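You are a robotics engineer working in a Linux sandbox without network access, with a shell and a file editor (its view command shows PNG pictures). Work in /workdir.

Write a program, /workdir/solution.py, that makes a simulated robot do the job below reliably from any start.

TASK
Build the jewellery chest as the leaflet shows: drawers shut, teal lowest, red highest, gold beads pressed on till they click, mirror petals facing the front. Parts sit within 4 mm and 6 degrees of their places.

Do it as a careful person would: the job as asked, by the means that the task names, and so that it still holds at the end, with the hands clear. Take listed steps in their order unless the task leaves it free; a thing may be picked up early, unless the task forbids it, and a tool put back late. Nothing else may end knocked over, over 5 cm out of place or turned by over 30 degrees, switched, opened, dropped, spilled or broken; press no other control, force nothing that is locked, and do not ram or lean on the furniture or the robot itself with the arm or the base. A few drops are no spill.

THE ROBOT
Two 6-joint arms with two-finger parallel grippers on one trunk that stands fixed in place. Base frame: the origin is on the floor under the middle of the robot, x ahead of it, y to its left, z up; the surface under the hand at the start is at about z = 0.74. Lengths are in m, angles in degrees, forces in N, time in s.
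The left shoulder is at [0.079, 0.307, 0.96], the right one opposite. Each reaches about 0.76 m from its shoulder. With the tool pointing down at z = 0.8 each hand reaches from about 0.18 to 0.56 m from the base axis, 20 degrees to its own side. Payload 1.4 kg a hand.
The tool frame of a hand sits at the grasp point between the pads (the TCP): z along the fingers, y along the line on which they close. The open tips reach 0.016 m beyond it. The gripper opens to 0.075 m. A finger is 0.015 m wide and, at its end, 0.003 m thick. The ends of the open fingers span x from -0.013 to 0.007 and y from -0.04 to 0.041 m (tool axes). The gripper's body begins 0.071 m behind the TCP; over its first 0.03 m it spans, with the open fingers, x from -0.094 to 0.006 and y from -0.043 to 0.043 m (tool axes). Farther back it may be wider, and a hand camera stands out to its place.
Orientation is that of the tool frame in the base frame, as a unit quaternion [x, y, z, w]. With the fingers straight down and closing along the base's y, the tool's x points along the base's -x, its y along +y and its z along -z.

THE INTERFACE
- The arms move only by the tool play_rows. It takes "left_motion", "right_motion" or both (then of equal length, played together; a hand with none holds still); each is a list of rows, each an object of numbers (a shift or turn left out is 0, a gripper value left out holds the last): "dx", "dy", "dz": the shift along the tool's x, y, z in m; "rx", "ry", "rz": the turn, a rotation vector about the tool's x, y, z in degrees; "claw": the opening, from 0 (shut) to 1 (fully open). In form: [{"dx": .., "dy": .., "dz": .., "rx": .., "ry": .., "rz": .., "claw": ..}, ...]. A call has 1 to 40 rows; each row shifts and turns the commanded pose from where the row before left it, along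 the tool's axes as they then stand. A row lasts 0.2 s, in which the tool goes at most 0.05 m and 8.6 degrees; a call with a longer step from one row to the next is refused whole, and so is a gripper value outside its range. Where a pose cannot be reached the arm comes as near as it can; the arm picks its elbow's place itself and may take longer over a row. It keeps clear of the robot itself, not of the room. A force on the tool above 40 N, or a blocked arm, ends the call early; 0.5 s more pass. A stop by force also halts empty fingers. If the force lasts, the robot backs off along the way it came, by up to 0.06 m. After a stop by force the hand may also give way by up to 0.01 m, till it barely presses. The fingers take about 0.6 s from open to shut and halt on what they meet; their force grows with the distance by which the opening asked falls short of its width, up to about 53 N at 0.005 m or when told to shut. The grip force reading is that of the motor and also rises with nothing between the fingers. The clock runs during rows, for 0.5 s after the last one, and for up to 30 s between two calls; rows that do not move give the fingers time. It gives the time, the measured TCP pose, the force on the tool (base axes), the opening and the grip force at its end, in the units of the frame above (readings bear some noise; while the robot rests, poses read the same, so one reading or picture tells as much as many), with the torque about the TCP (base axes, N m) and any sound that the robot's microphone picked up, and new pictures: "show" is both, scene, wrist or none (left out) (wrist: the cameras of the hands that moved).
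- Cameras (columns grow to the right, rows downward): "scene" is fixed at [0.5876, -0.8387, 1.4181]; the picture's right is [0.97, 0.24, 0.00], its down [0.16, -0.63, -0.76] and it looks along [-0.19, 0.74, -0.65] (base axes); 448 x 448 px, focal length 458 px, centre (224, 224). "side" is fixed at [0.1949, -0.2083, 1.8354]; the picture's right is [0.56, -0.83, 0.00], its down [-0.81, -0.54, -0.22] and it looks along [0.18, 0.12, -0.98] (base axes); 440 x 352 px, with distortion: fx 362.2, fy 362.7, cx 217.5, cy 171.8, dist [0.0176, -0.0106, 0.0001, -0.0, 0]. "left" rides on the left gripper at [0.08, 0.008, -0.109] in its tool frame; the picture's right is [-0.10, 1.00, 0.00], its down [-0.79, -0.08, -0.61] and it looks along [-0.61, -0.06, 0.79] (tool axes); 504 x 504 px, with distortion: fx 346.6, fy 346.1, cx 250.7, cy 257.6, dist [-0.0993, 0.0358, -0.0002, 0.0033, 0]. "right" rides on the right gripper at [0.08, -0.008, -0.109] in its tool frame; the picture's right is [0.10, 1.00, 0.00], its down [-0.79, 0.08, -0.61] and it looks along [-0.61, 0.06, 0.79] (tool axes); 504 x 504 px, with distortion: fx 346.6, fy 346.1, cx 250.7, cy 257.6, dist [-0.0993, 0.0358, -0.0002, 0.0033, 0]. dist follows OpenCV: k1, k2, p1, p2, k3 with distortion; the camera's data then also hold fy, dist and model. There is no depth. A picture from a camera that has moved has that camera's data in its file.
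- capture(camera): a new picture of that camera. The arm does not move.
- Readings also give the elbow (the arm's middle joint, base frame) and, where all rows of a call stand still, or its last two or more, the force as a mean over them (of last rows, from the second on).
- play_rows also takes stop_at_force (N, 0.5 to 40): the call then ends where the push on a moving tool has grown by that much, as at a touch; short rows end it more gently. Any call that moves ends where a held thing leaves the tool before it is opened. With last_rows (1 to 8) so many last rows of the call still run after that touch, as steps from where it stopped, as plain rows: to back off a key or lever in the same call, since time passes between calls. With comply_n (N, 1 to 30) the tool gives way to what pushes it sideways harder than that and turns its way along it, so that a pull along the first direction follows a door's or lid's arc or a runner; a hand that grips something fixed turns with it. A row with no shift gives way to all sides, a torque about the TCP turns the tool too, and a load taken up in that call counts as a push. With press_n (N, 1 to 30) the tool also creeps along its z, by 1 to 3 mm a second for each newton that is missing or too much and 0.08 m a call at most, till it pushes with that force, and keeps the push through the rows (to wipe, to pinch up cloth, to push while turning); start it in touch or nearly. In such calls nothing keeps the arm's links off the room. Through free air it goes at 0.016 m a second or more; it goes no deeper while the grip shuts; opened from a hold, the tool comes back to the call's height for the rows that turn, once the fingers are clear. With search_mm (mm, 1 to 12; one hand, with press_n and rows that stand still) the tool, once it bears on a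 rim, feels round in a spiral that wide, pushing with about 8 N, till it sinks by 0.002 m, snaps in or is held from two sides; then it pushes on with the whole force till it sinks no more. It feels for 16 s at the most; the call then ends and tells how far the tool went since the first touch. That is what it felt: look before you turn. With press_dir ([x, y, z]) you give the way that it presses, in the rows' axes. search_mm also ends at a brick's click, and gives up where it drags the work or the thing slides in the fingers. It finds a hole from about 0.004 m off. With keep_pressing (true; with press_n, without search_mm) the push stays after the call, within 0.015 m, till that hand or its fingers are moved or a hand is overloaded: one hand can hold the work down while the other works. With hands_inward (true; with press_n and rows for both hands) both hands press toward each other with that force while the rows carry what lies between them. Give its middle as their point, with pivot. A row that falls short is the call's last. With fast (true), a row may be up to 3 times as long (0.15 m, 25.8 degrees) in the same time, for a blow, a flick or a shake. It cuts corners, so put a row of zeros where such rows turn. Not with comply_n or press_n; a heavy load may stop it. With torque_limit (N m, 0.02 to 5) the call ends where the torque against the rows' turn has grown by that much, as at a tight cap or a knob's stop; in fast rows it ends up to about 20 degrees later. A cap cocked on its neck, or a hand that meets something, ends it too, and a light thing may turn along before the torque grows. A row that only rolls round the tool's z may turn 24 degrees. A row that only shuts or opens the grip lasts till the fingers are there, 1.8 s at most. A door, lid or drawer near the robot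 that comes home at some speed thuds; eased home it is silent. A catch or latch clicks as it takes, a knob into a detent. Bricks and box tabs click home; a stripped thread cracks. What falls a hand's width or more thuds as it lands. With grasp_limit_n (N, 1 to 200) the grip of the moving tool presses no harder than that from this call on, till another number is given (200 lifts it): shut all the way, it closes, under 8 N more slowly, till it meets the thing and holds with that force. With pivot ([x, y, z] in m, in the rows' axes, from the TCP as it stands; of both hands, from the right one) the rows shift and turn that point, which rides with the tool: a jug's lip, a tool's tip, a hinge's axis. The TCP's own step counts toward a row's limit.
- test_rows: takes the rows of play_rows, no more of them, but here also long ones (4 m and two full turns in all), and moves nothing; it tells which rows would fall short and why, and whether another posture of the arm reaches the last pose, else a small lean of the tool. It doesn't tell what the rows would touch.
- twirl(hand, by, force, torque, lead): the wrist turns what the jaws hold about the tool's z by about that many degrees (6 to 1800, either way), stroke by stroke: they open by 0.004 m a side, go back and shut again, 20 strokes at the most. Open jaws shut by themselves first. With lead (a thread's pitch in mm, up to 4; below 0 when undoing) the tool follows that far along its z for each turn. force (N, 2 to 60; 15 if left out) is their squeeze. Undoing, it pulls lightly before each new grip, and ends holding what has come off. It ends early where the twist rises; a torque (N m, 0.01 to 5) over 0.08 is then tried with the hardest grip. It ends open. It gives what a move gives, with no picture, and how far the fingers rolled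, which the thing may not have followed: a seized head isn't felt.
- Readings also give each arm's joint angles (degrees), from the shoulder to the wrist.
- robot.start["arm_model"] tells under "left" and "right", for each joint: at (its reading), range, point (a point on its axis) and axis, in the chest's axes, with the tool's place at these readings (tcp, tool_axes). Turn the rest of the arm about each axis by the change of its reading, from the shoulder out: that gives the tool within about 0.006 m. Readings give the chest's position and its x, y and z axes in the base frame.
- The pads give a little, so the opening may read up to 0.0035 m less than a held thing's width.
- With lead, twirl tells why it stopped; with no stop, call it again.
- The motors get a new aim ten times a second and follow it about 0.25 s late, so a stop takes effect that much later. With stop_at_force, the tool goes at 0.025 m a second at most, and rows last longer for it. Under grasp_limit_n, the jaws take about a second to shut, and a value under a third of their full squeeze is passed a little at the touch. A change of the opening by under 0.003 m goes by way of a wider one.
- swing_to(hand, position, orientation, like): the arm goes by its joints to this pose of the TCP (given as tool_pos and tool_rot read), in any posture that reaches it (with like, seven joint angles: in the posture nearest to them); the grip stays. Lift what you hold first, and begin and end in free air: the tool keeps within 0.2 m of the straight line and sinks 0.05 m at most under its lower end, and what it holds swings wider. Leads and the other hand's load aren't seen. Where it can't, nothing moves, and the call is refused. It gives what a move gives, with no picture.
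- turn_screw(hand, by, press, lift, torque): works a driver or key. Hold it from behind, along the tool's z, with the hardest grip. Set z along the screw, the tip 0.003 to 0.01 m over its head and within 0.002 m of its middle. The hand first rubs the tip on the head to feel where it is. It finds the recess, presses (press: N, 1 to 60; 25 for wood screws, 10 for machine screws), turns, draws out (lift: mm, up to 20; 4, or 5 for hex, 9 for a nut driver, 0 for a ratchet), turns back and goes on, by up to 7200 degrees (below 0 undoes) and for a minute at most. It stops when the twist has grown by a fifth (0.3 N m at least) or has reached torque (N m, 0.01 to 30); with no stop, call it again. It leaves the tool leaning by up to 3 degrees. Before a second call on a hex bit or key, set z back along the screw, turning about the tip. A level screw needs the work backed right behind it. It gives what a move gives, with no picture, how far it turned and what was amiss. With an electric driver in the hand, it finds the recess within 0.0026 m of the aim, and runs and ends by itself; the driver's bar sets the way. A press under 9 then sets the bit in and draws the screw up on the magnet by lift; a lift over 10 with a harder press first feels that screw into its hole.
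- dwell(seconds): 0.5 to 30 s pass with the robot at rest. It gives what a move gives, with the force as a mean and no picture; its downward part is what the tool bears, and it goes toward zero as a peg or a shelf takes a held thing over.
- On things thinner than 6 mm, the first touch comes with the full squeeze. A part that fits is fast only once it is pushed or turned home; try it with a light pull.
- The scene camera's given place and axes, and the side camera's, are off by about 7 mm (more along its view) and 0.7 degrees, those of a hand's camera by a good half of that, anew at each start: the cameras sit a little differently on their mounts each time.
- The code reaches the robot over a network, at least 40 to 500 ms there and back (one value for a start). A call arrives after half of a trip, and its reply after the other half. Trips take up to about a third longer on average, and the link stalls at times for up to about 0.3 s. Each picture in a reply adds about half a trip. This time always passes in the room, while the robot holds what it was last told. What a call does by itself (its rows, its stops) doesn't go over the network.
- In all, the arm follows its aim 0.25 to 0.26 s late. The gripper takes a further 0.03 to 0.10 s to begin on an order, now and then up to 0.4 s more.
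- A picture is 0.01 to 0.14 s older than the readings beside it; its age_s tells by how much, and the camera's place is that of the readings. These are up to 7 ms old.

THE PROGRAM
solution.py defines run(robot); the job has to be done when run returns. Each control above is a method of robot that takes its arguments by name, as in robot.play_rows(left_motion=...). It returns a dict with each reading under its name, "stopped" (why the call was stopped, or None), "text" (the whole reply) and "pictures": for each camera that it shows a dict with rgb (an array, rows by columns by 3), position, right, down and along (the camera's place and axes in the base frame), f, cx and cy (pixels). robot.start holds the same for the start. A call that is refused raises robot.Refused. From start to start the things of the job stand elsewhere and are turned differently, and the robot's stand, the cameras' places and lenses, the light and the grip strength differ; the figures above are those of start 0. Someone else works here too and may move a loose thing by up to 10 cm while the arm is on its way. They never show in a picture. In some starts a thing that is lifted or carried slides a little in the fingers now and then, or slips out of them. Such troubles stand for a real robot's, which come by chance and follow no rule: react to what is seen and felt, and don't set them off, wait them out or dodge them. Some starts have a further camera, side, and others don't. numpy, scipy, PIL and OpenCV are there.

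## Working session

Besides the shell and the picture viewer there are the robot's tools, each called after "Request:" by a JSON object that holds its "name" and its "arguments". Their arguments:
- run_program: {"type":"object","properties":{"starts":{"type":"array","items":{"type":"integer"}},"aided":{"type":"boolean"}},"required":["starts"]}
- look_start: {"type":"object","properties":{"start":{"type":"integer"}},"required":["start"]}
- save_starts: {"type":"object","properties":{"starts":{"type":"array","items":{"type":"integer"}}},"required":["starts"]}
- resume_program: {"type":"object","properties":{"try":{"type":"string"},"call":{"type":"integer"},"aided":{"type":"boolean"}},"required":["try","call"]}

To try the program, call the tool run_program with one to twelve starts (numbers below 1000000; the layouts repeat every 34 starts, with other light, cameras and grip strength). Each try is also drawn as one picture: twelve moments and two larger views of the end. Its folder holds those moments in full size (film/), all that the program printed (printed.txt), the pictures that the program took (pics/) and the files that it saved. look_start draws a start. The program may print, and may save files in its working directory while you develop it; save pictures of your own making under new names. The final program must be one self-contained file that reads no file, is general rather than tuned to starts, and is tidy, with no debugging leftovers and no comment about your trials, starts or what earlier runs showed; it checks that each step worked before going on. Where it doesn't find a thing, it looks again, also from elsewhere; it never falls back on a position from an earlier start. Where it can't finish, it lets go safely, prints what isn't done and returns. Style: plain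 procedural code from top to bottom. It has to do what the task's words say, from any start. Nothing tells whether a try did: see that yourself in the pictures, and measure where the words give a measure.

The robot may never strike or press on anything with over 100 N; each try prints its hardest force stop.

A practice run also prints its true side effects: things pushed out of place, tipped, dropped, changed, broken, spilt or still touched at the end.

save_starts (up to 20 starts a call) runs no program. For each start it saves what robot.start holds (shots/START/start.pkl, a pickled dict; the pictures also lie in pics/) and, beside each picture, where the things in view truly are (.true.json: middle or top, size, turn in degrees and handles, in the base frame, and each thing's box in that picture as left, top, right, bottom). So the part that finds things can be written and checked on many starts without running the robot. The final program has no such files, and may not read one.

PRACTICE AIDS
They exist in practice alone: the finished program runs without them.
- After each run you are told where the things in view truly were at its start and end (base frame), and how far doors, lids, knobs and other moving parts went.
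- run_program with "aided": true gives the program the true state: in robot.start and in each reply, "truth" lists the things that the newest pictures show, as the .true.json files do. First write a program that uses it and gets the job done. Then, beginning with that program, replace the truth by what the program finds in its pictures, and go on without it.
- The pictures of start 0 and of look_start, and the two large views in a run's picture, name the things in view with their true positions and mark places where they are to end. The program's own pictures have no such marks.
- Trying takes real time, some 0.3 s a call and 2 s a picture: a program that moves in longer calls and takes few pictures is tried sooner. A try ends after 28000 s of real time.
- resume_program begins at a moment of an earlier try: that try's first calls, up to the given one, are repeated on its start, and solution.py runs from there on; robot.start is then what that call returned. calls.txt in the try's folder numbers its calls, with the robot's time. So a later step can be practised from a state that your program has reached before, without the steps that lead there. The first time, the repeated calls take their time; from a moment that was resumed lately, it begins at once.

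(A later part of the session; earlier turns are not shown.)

View /workdir/tmp/s390.png

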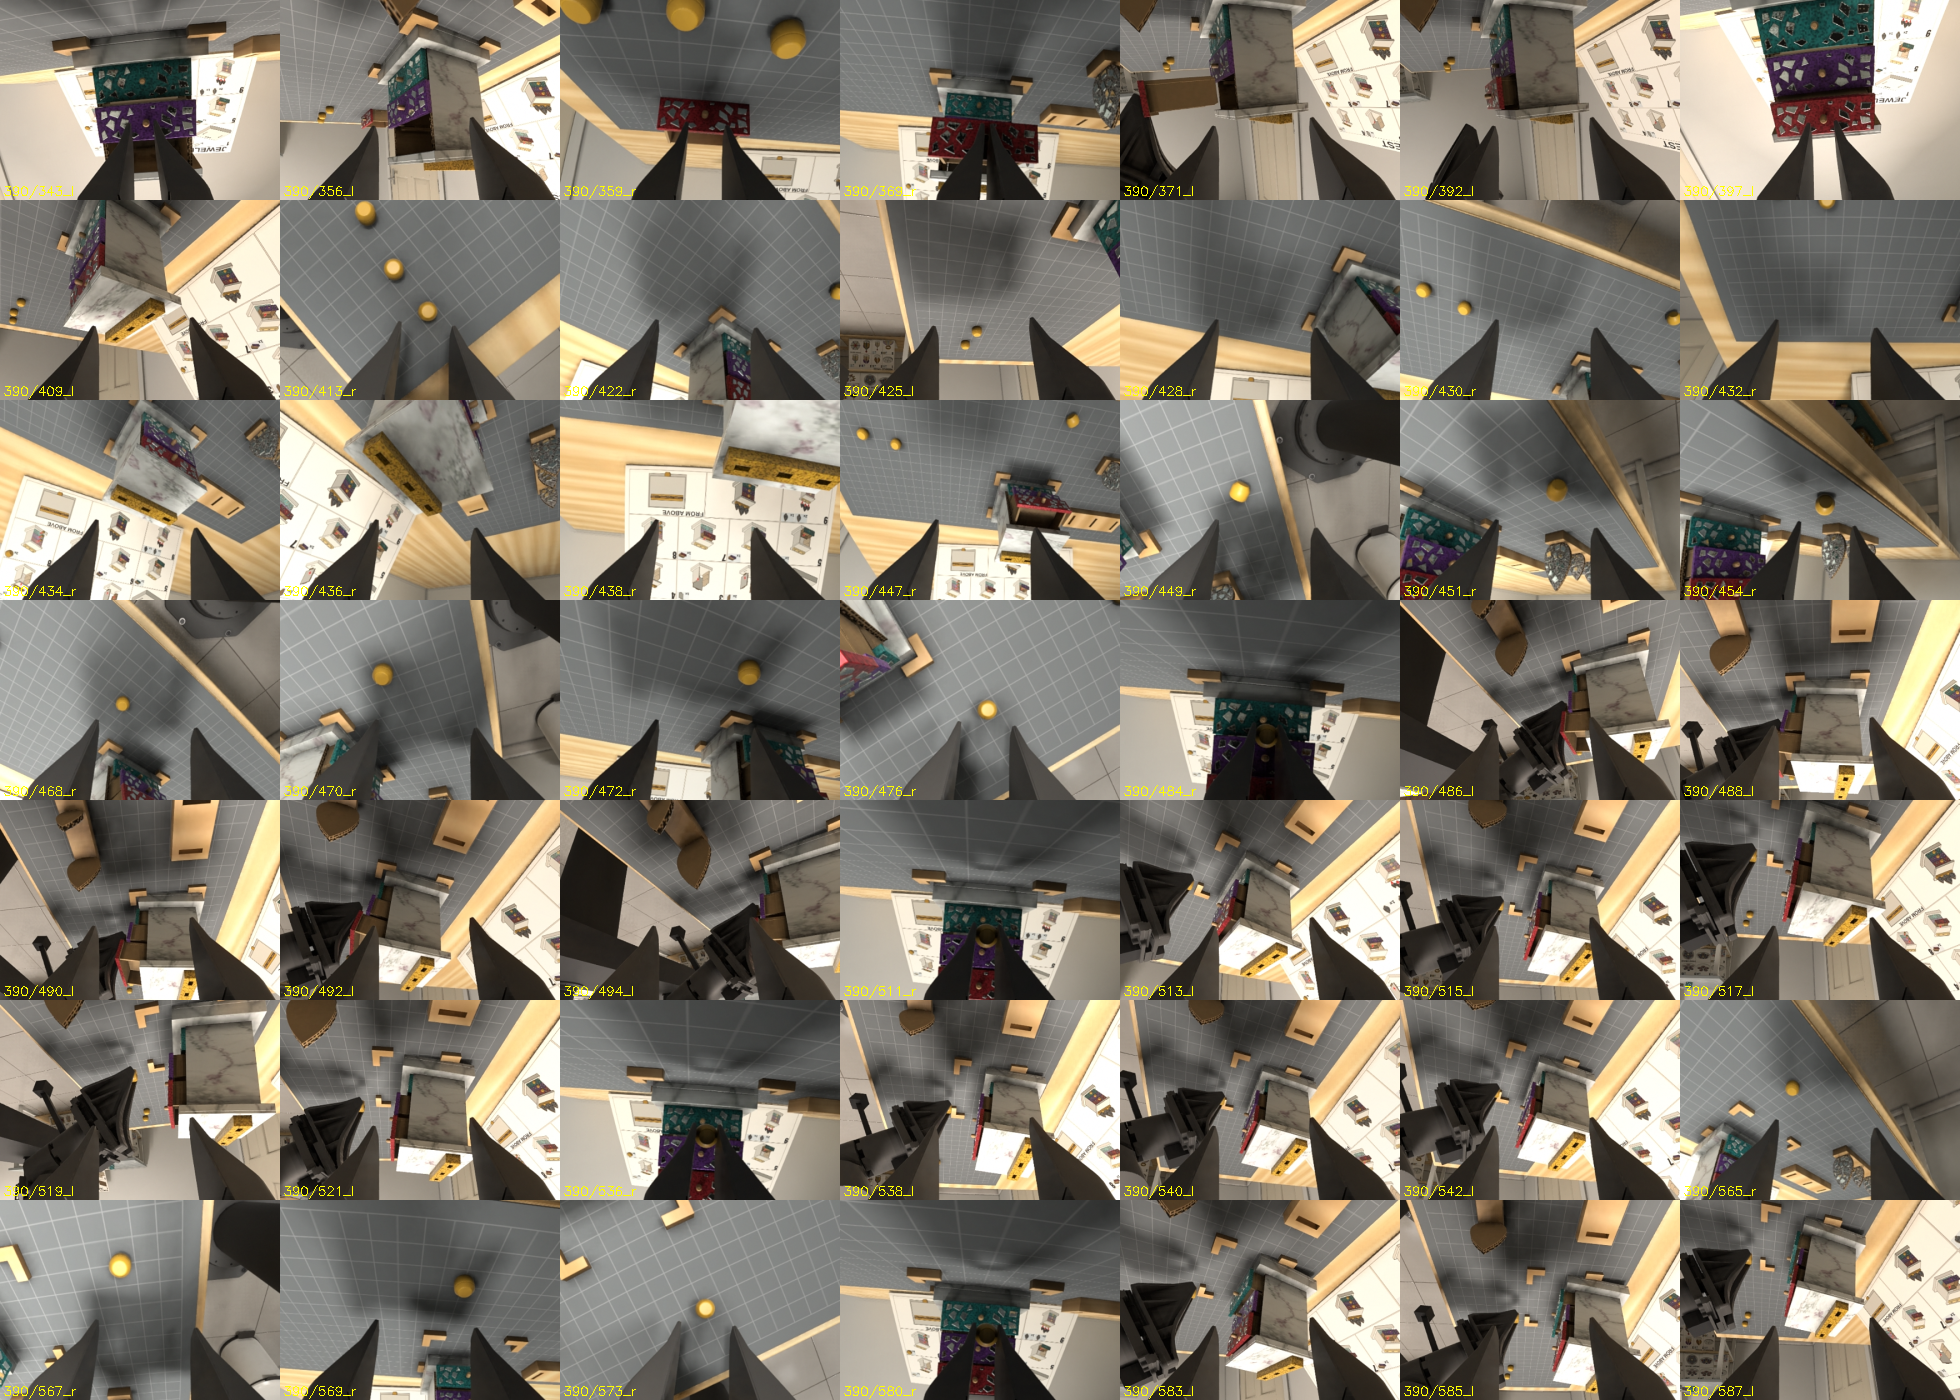

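View /workdir/tmp/s375.png

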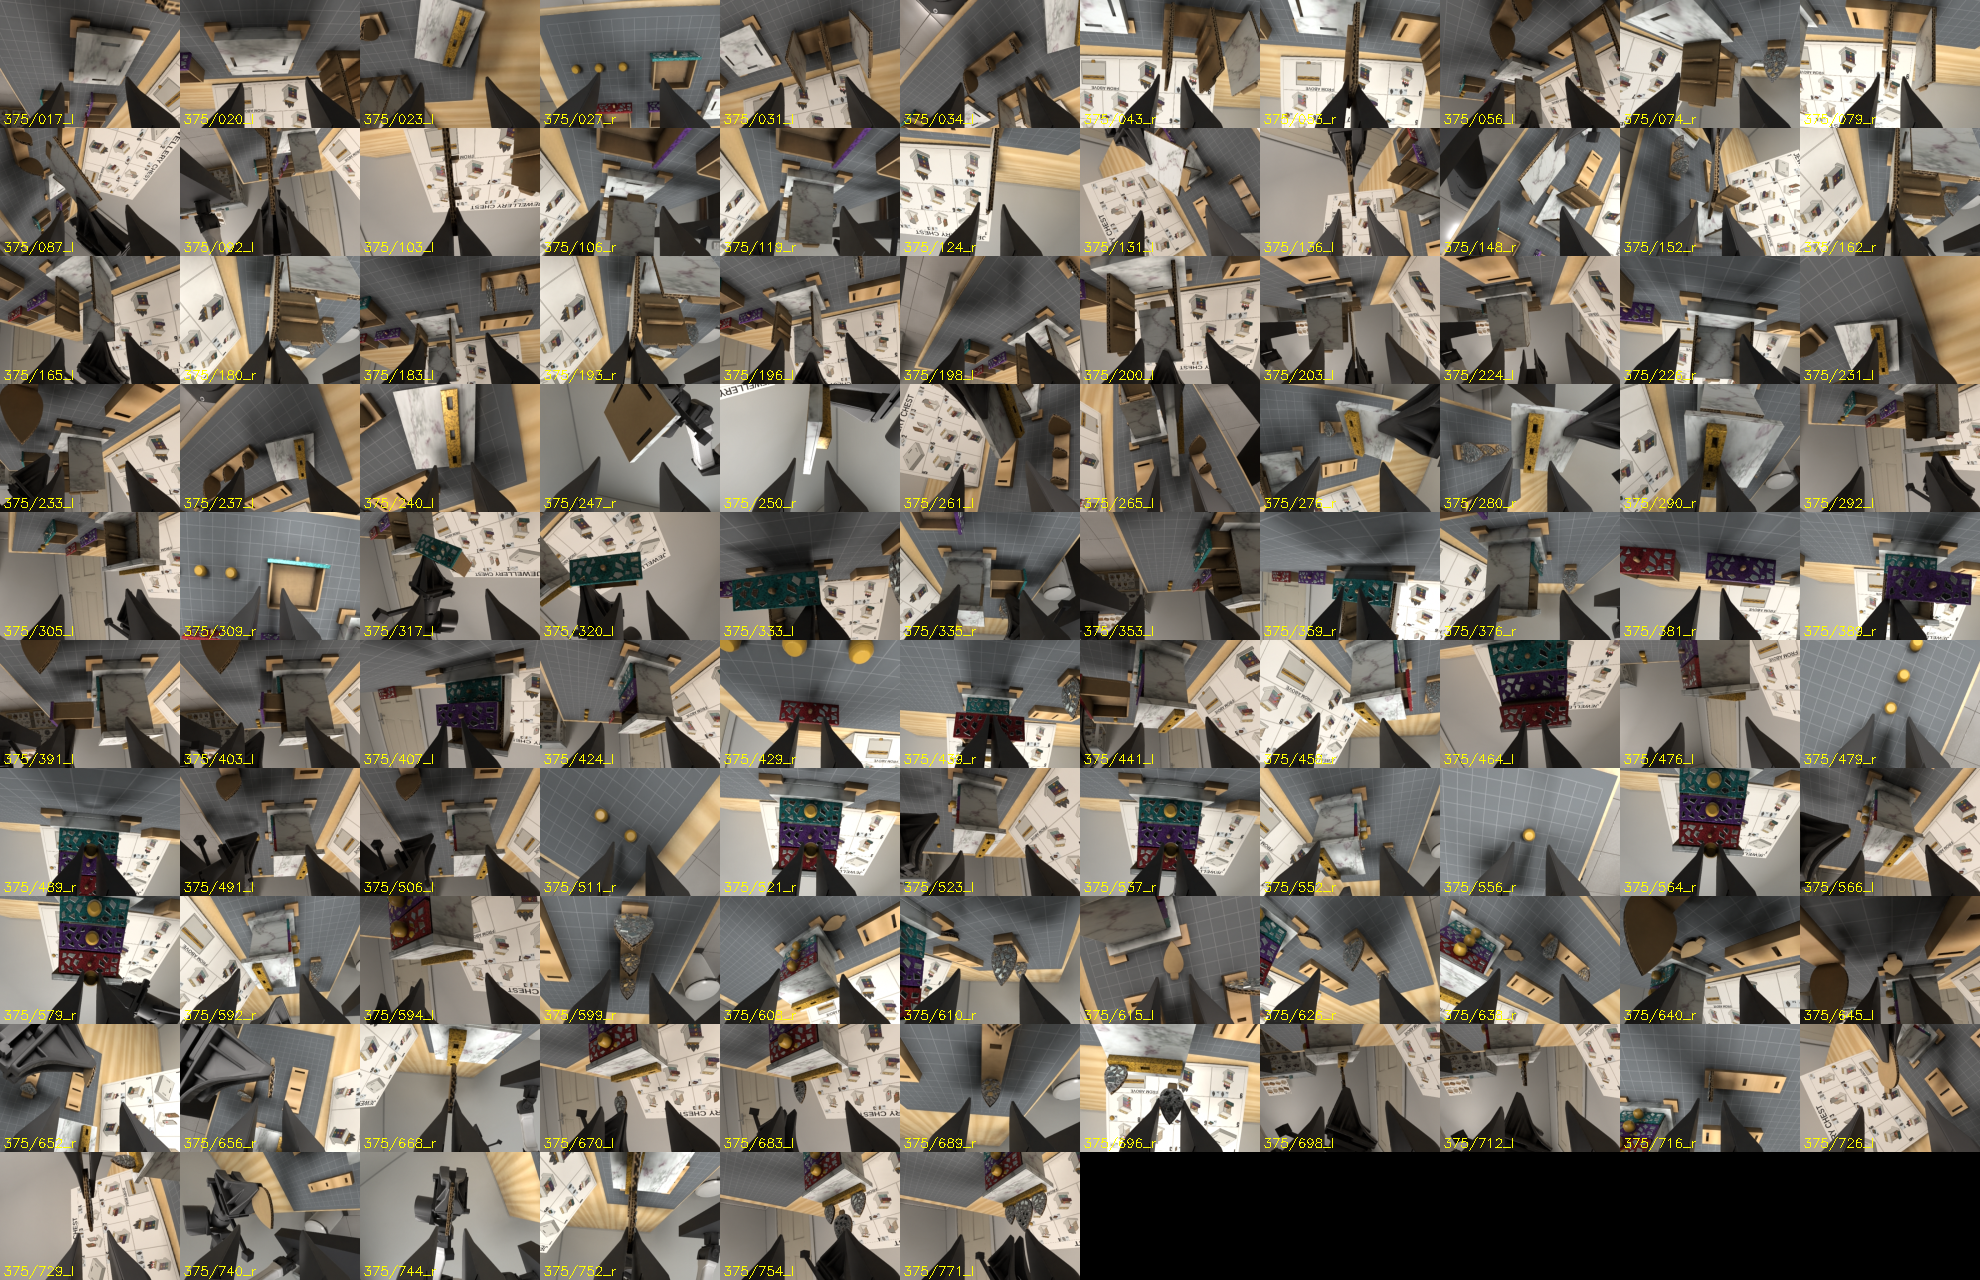

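View /workdir/tmp/s381.png

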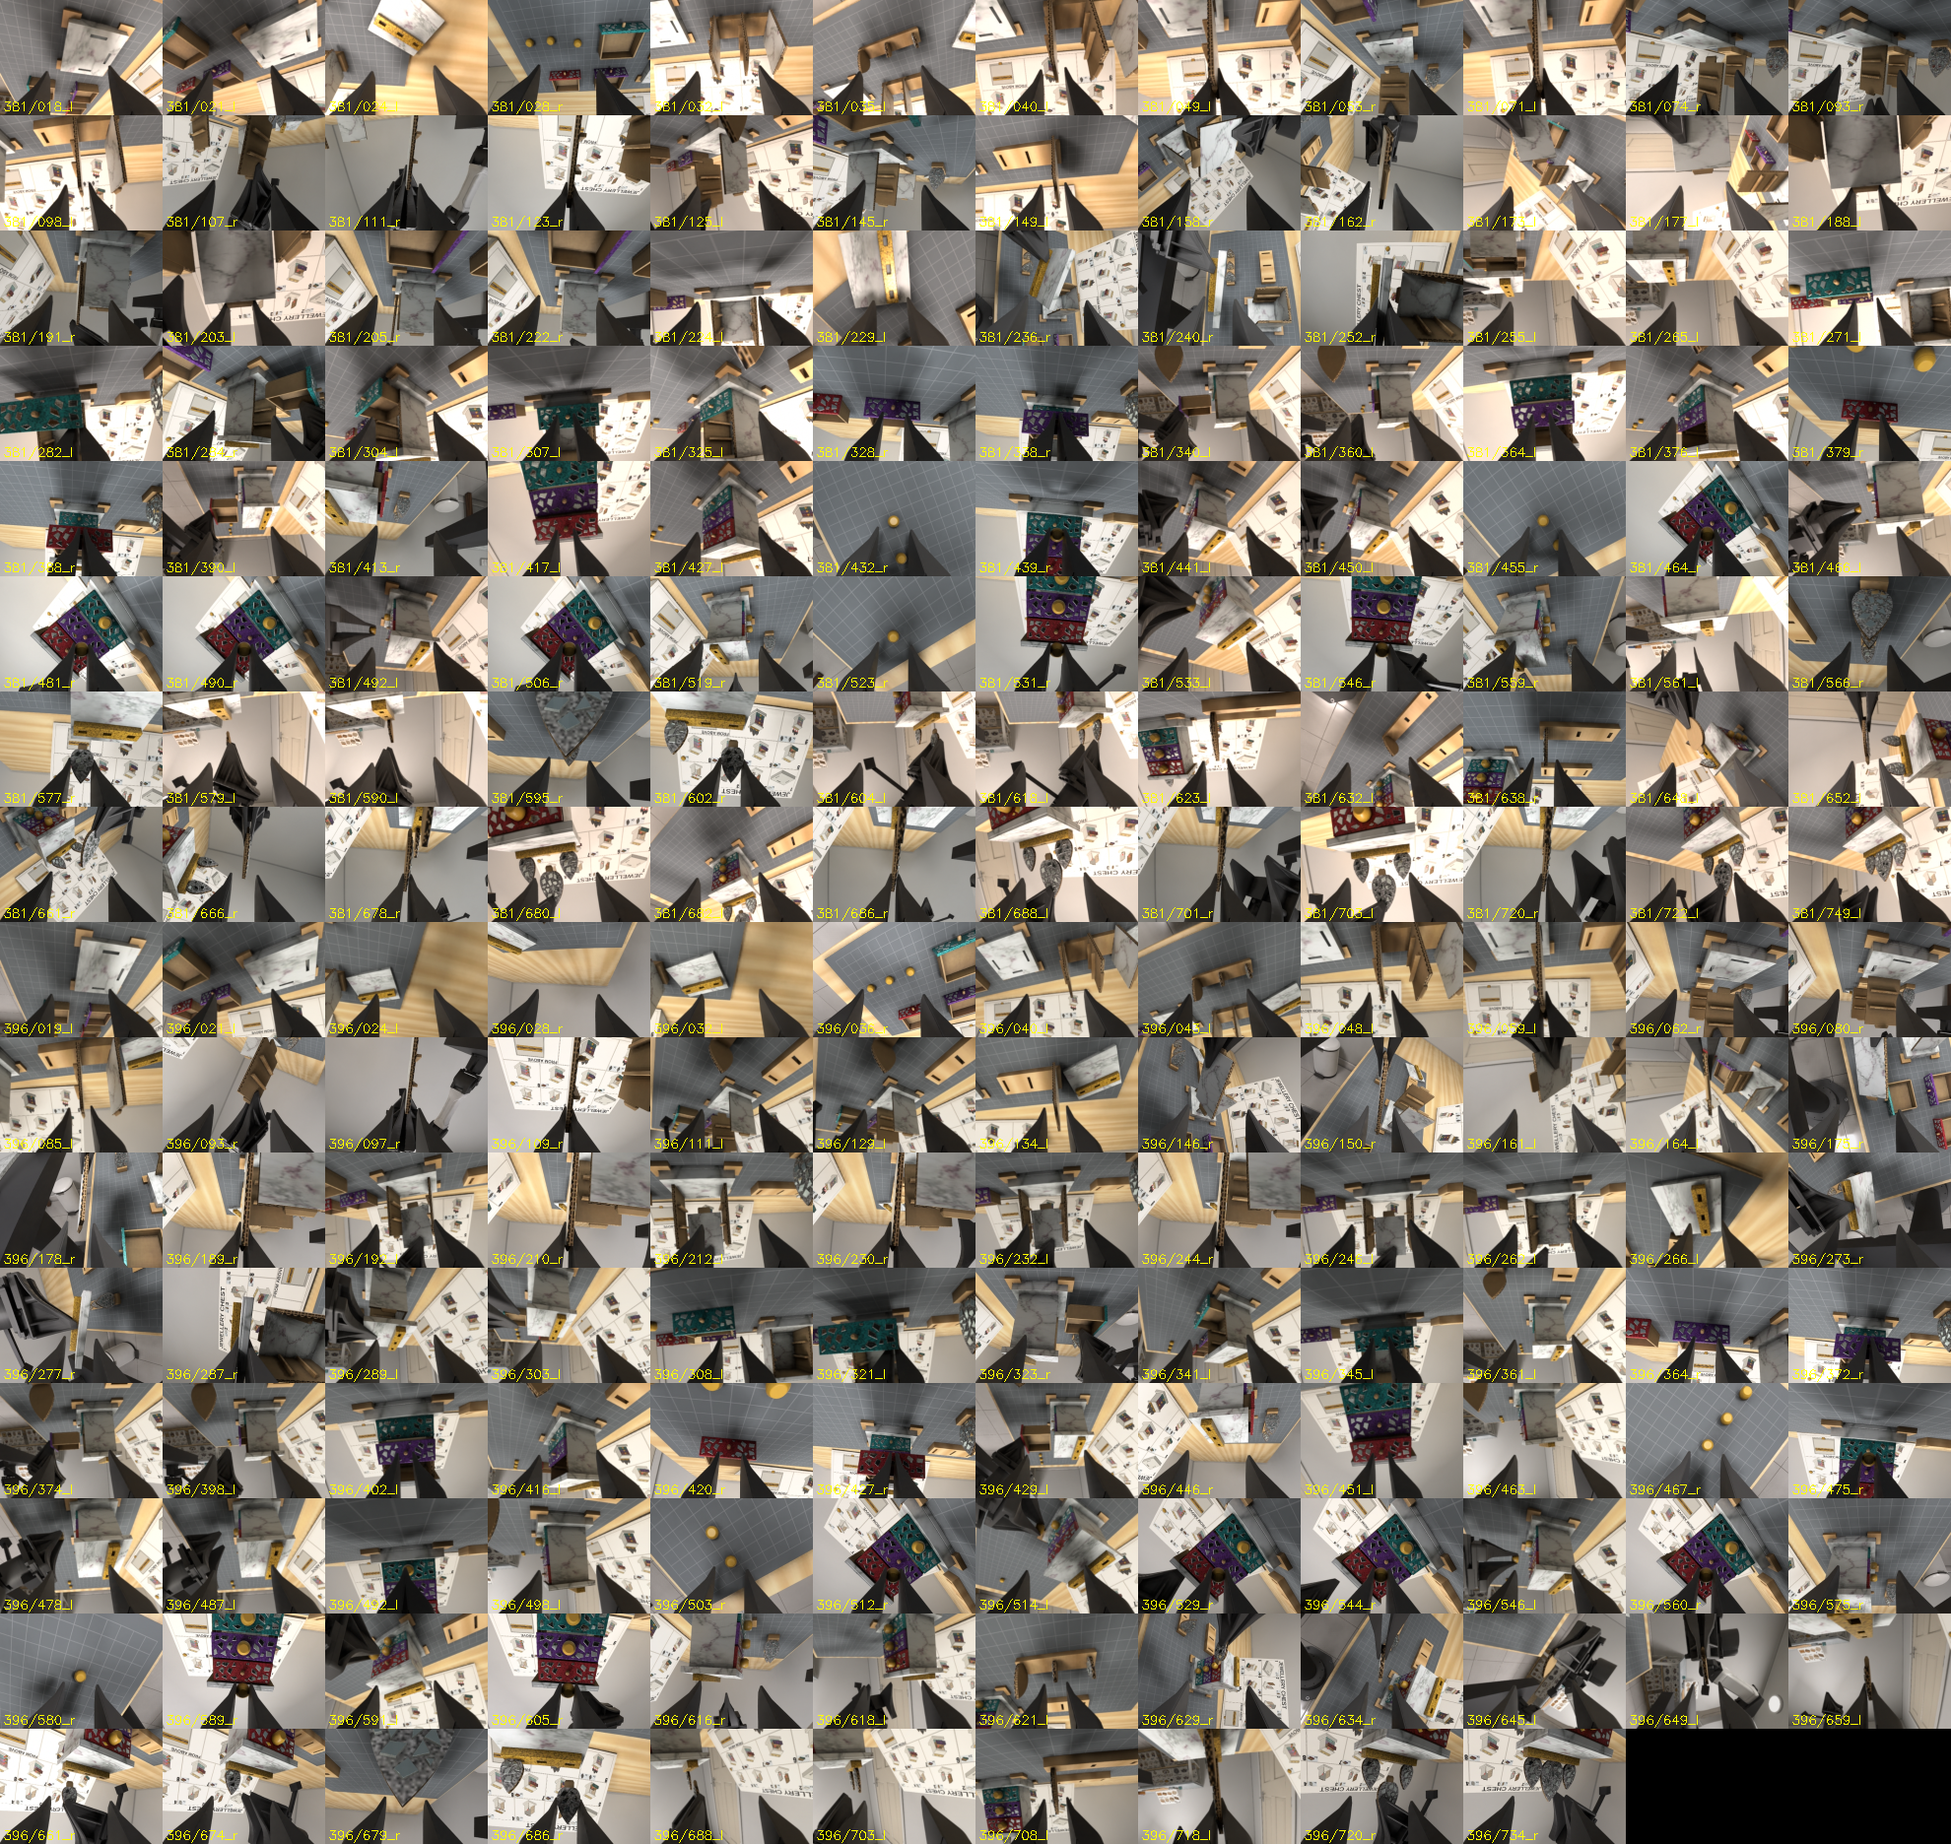

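```bash
cd /workdir && python - <<'E'
import glob,cv2,numpy as np
def tiles(s,sel,px):
    fs=sorted(glob.glob(f'runs/049_start{s}/pics/*.png'),key=lambda f:int(f.split('/')[-1].split('_')[0])); ims=[]
    for f in fs[sel]:
        im=cv2.resize(cv2.imread(f)[:360],(px,px*360//504),interpolation=cv2.INTER_AREA); cv2.putText(im,f'{s}/'+f.split('/')[-1][:5],(3,im.shape[0]-5),0,0.42,(0,255,255),1); ims.append(im)
    return ims
def sheet(ims,out,n):
    ims+=[0*ims[0]]*(-len(ims)%n)
    cv2.imwrite(out,np.vstack([np.hstack(ims[i:i+n]) for i in range(0,len(ims),n)]),[cv2.IMWRITE_JPEG_QUALITY,82])
S=slice(14,None)
sheet(tiles(372,S,150)+tiles(378,S,150)+tiles(384,slice(14,-30),150),'tmp/sA.jpg',13)
sheet(tiles(387,S,150)+tiles(393,S,150)+tiles(399,S,150),'tmp/sB.jpg',13)
E
cmp solution.py runs/049_start399/solution.py && echo same; grep -n -i -w "start [0-9]*\b\(showed\)\|trial\|debug\|todo" solution.py; grep -n "^import\|^from" solution.py
```

```text
same
1:import numpy as np
2:import cv2
3:from scipy import ndimage
4:from scipy.spatial import ConvexHull
5:from scipy.spatial.transform import Rotation
```

View /workdir/tmp/sA.jpg

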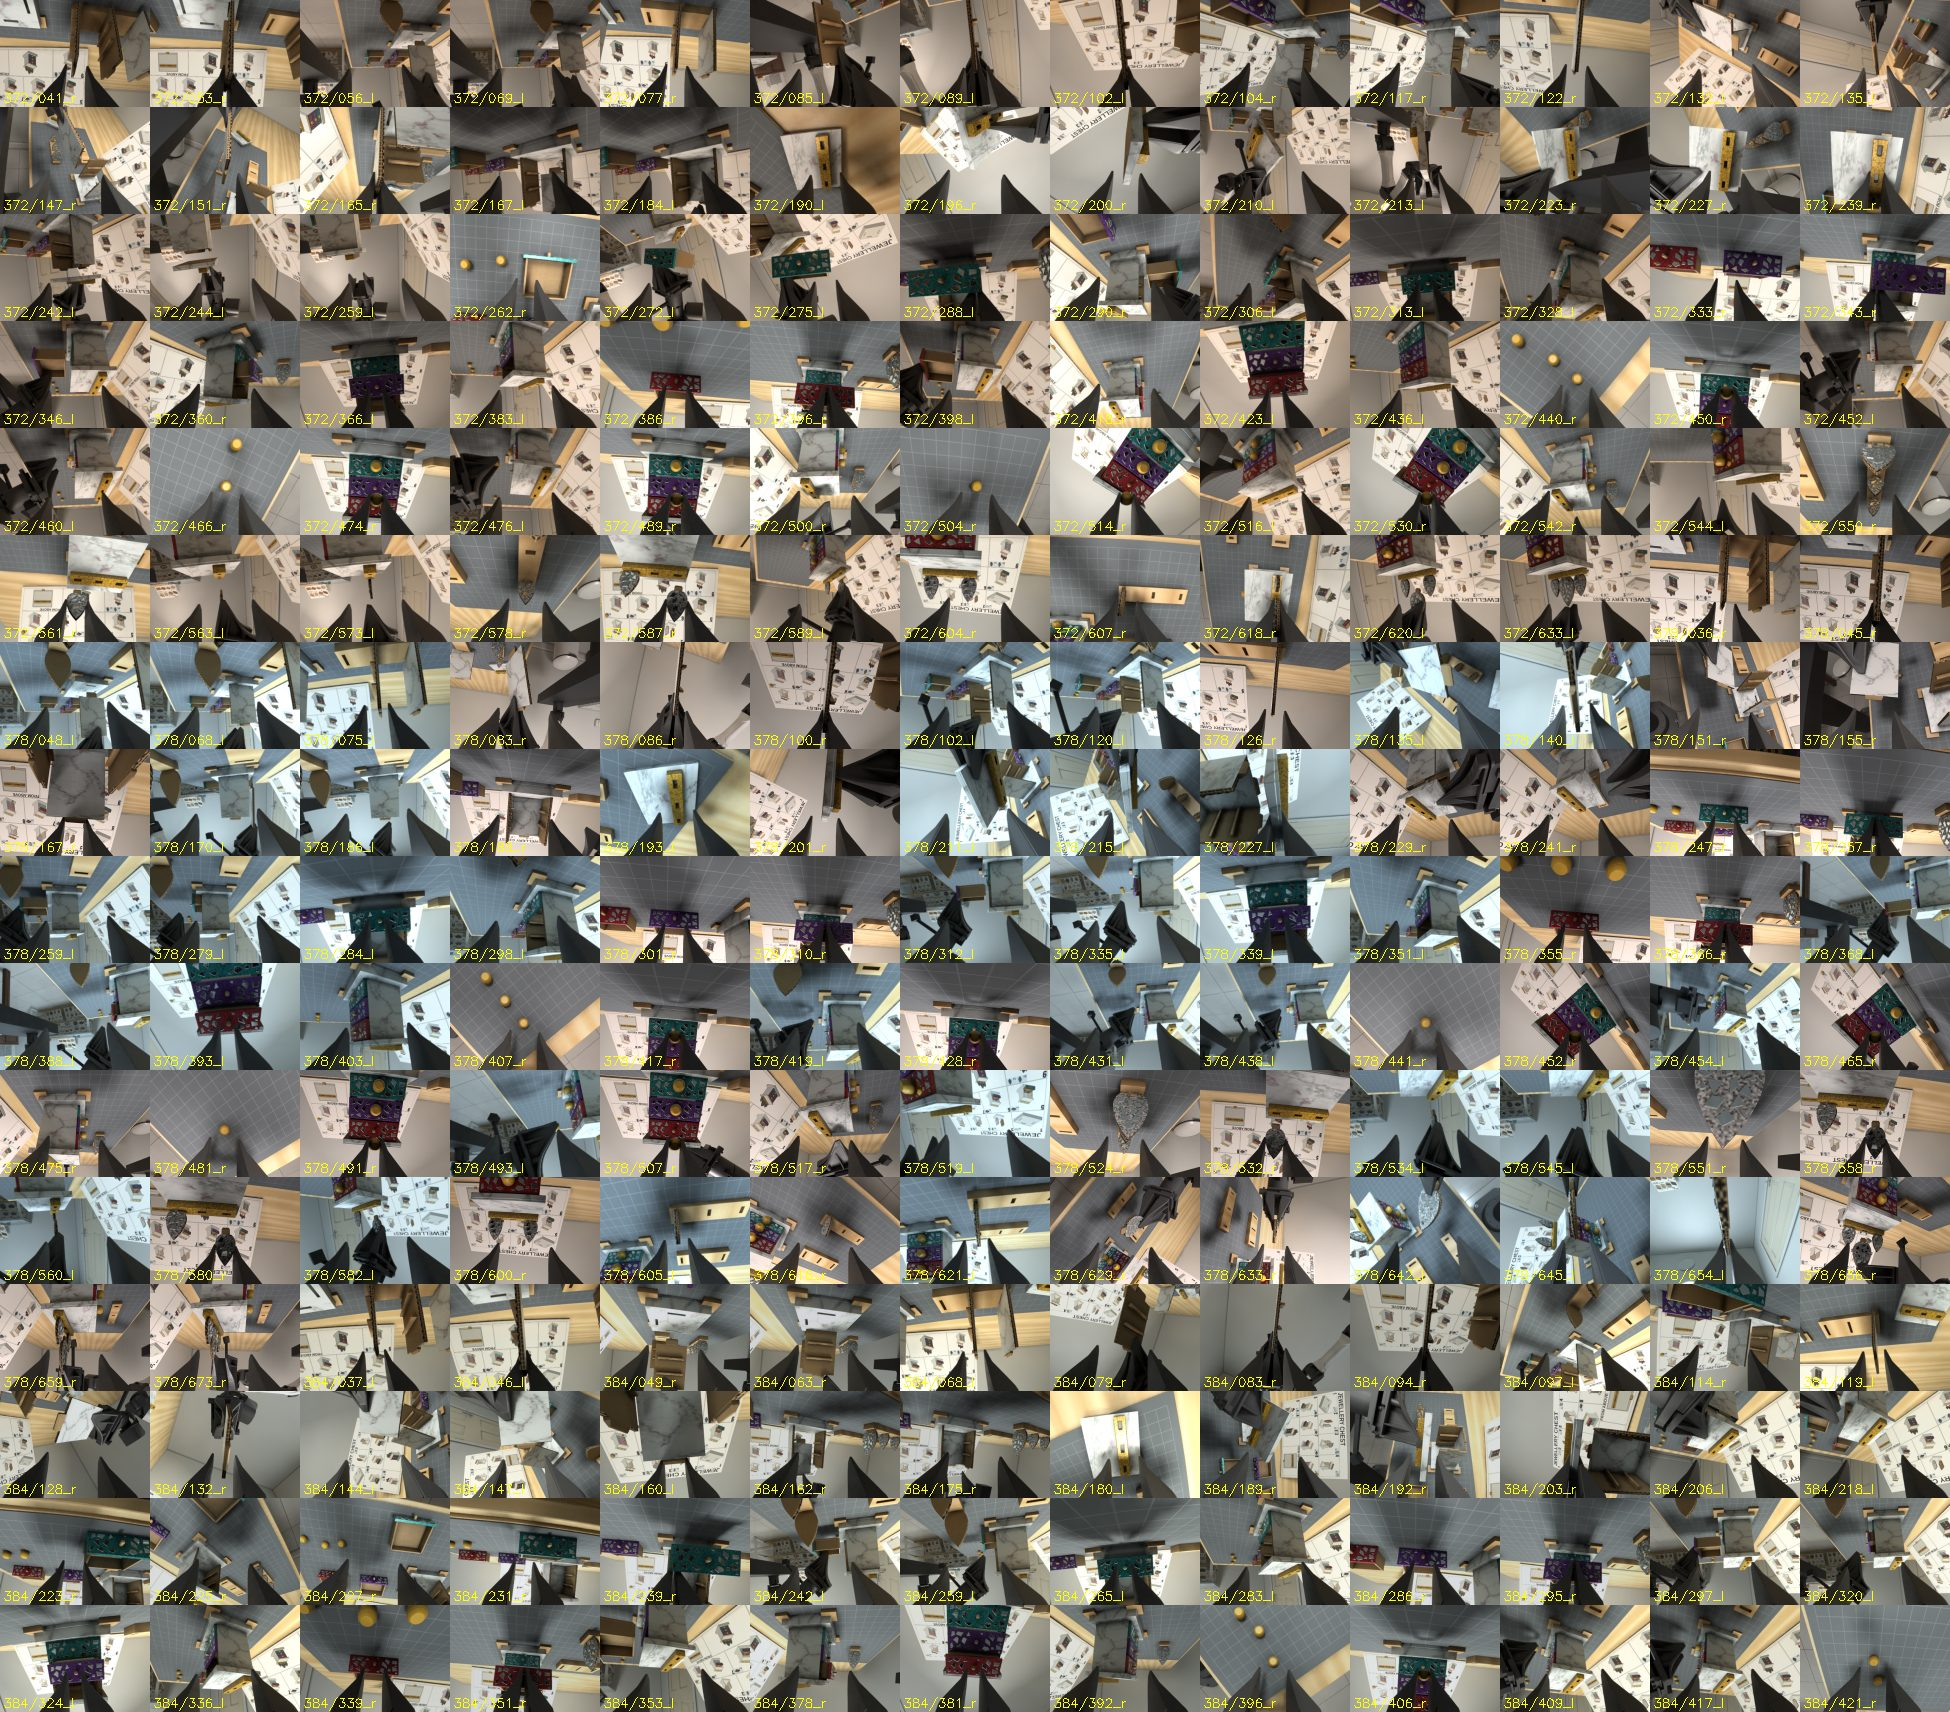

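View /workdir/tmp/sB.jpg

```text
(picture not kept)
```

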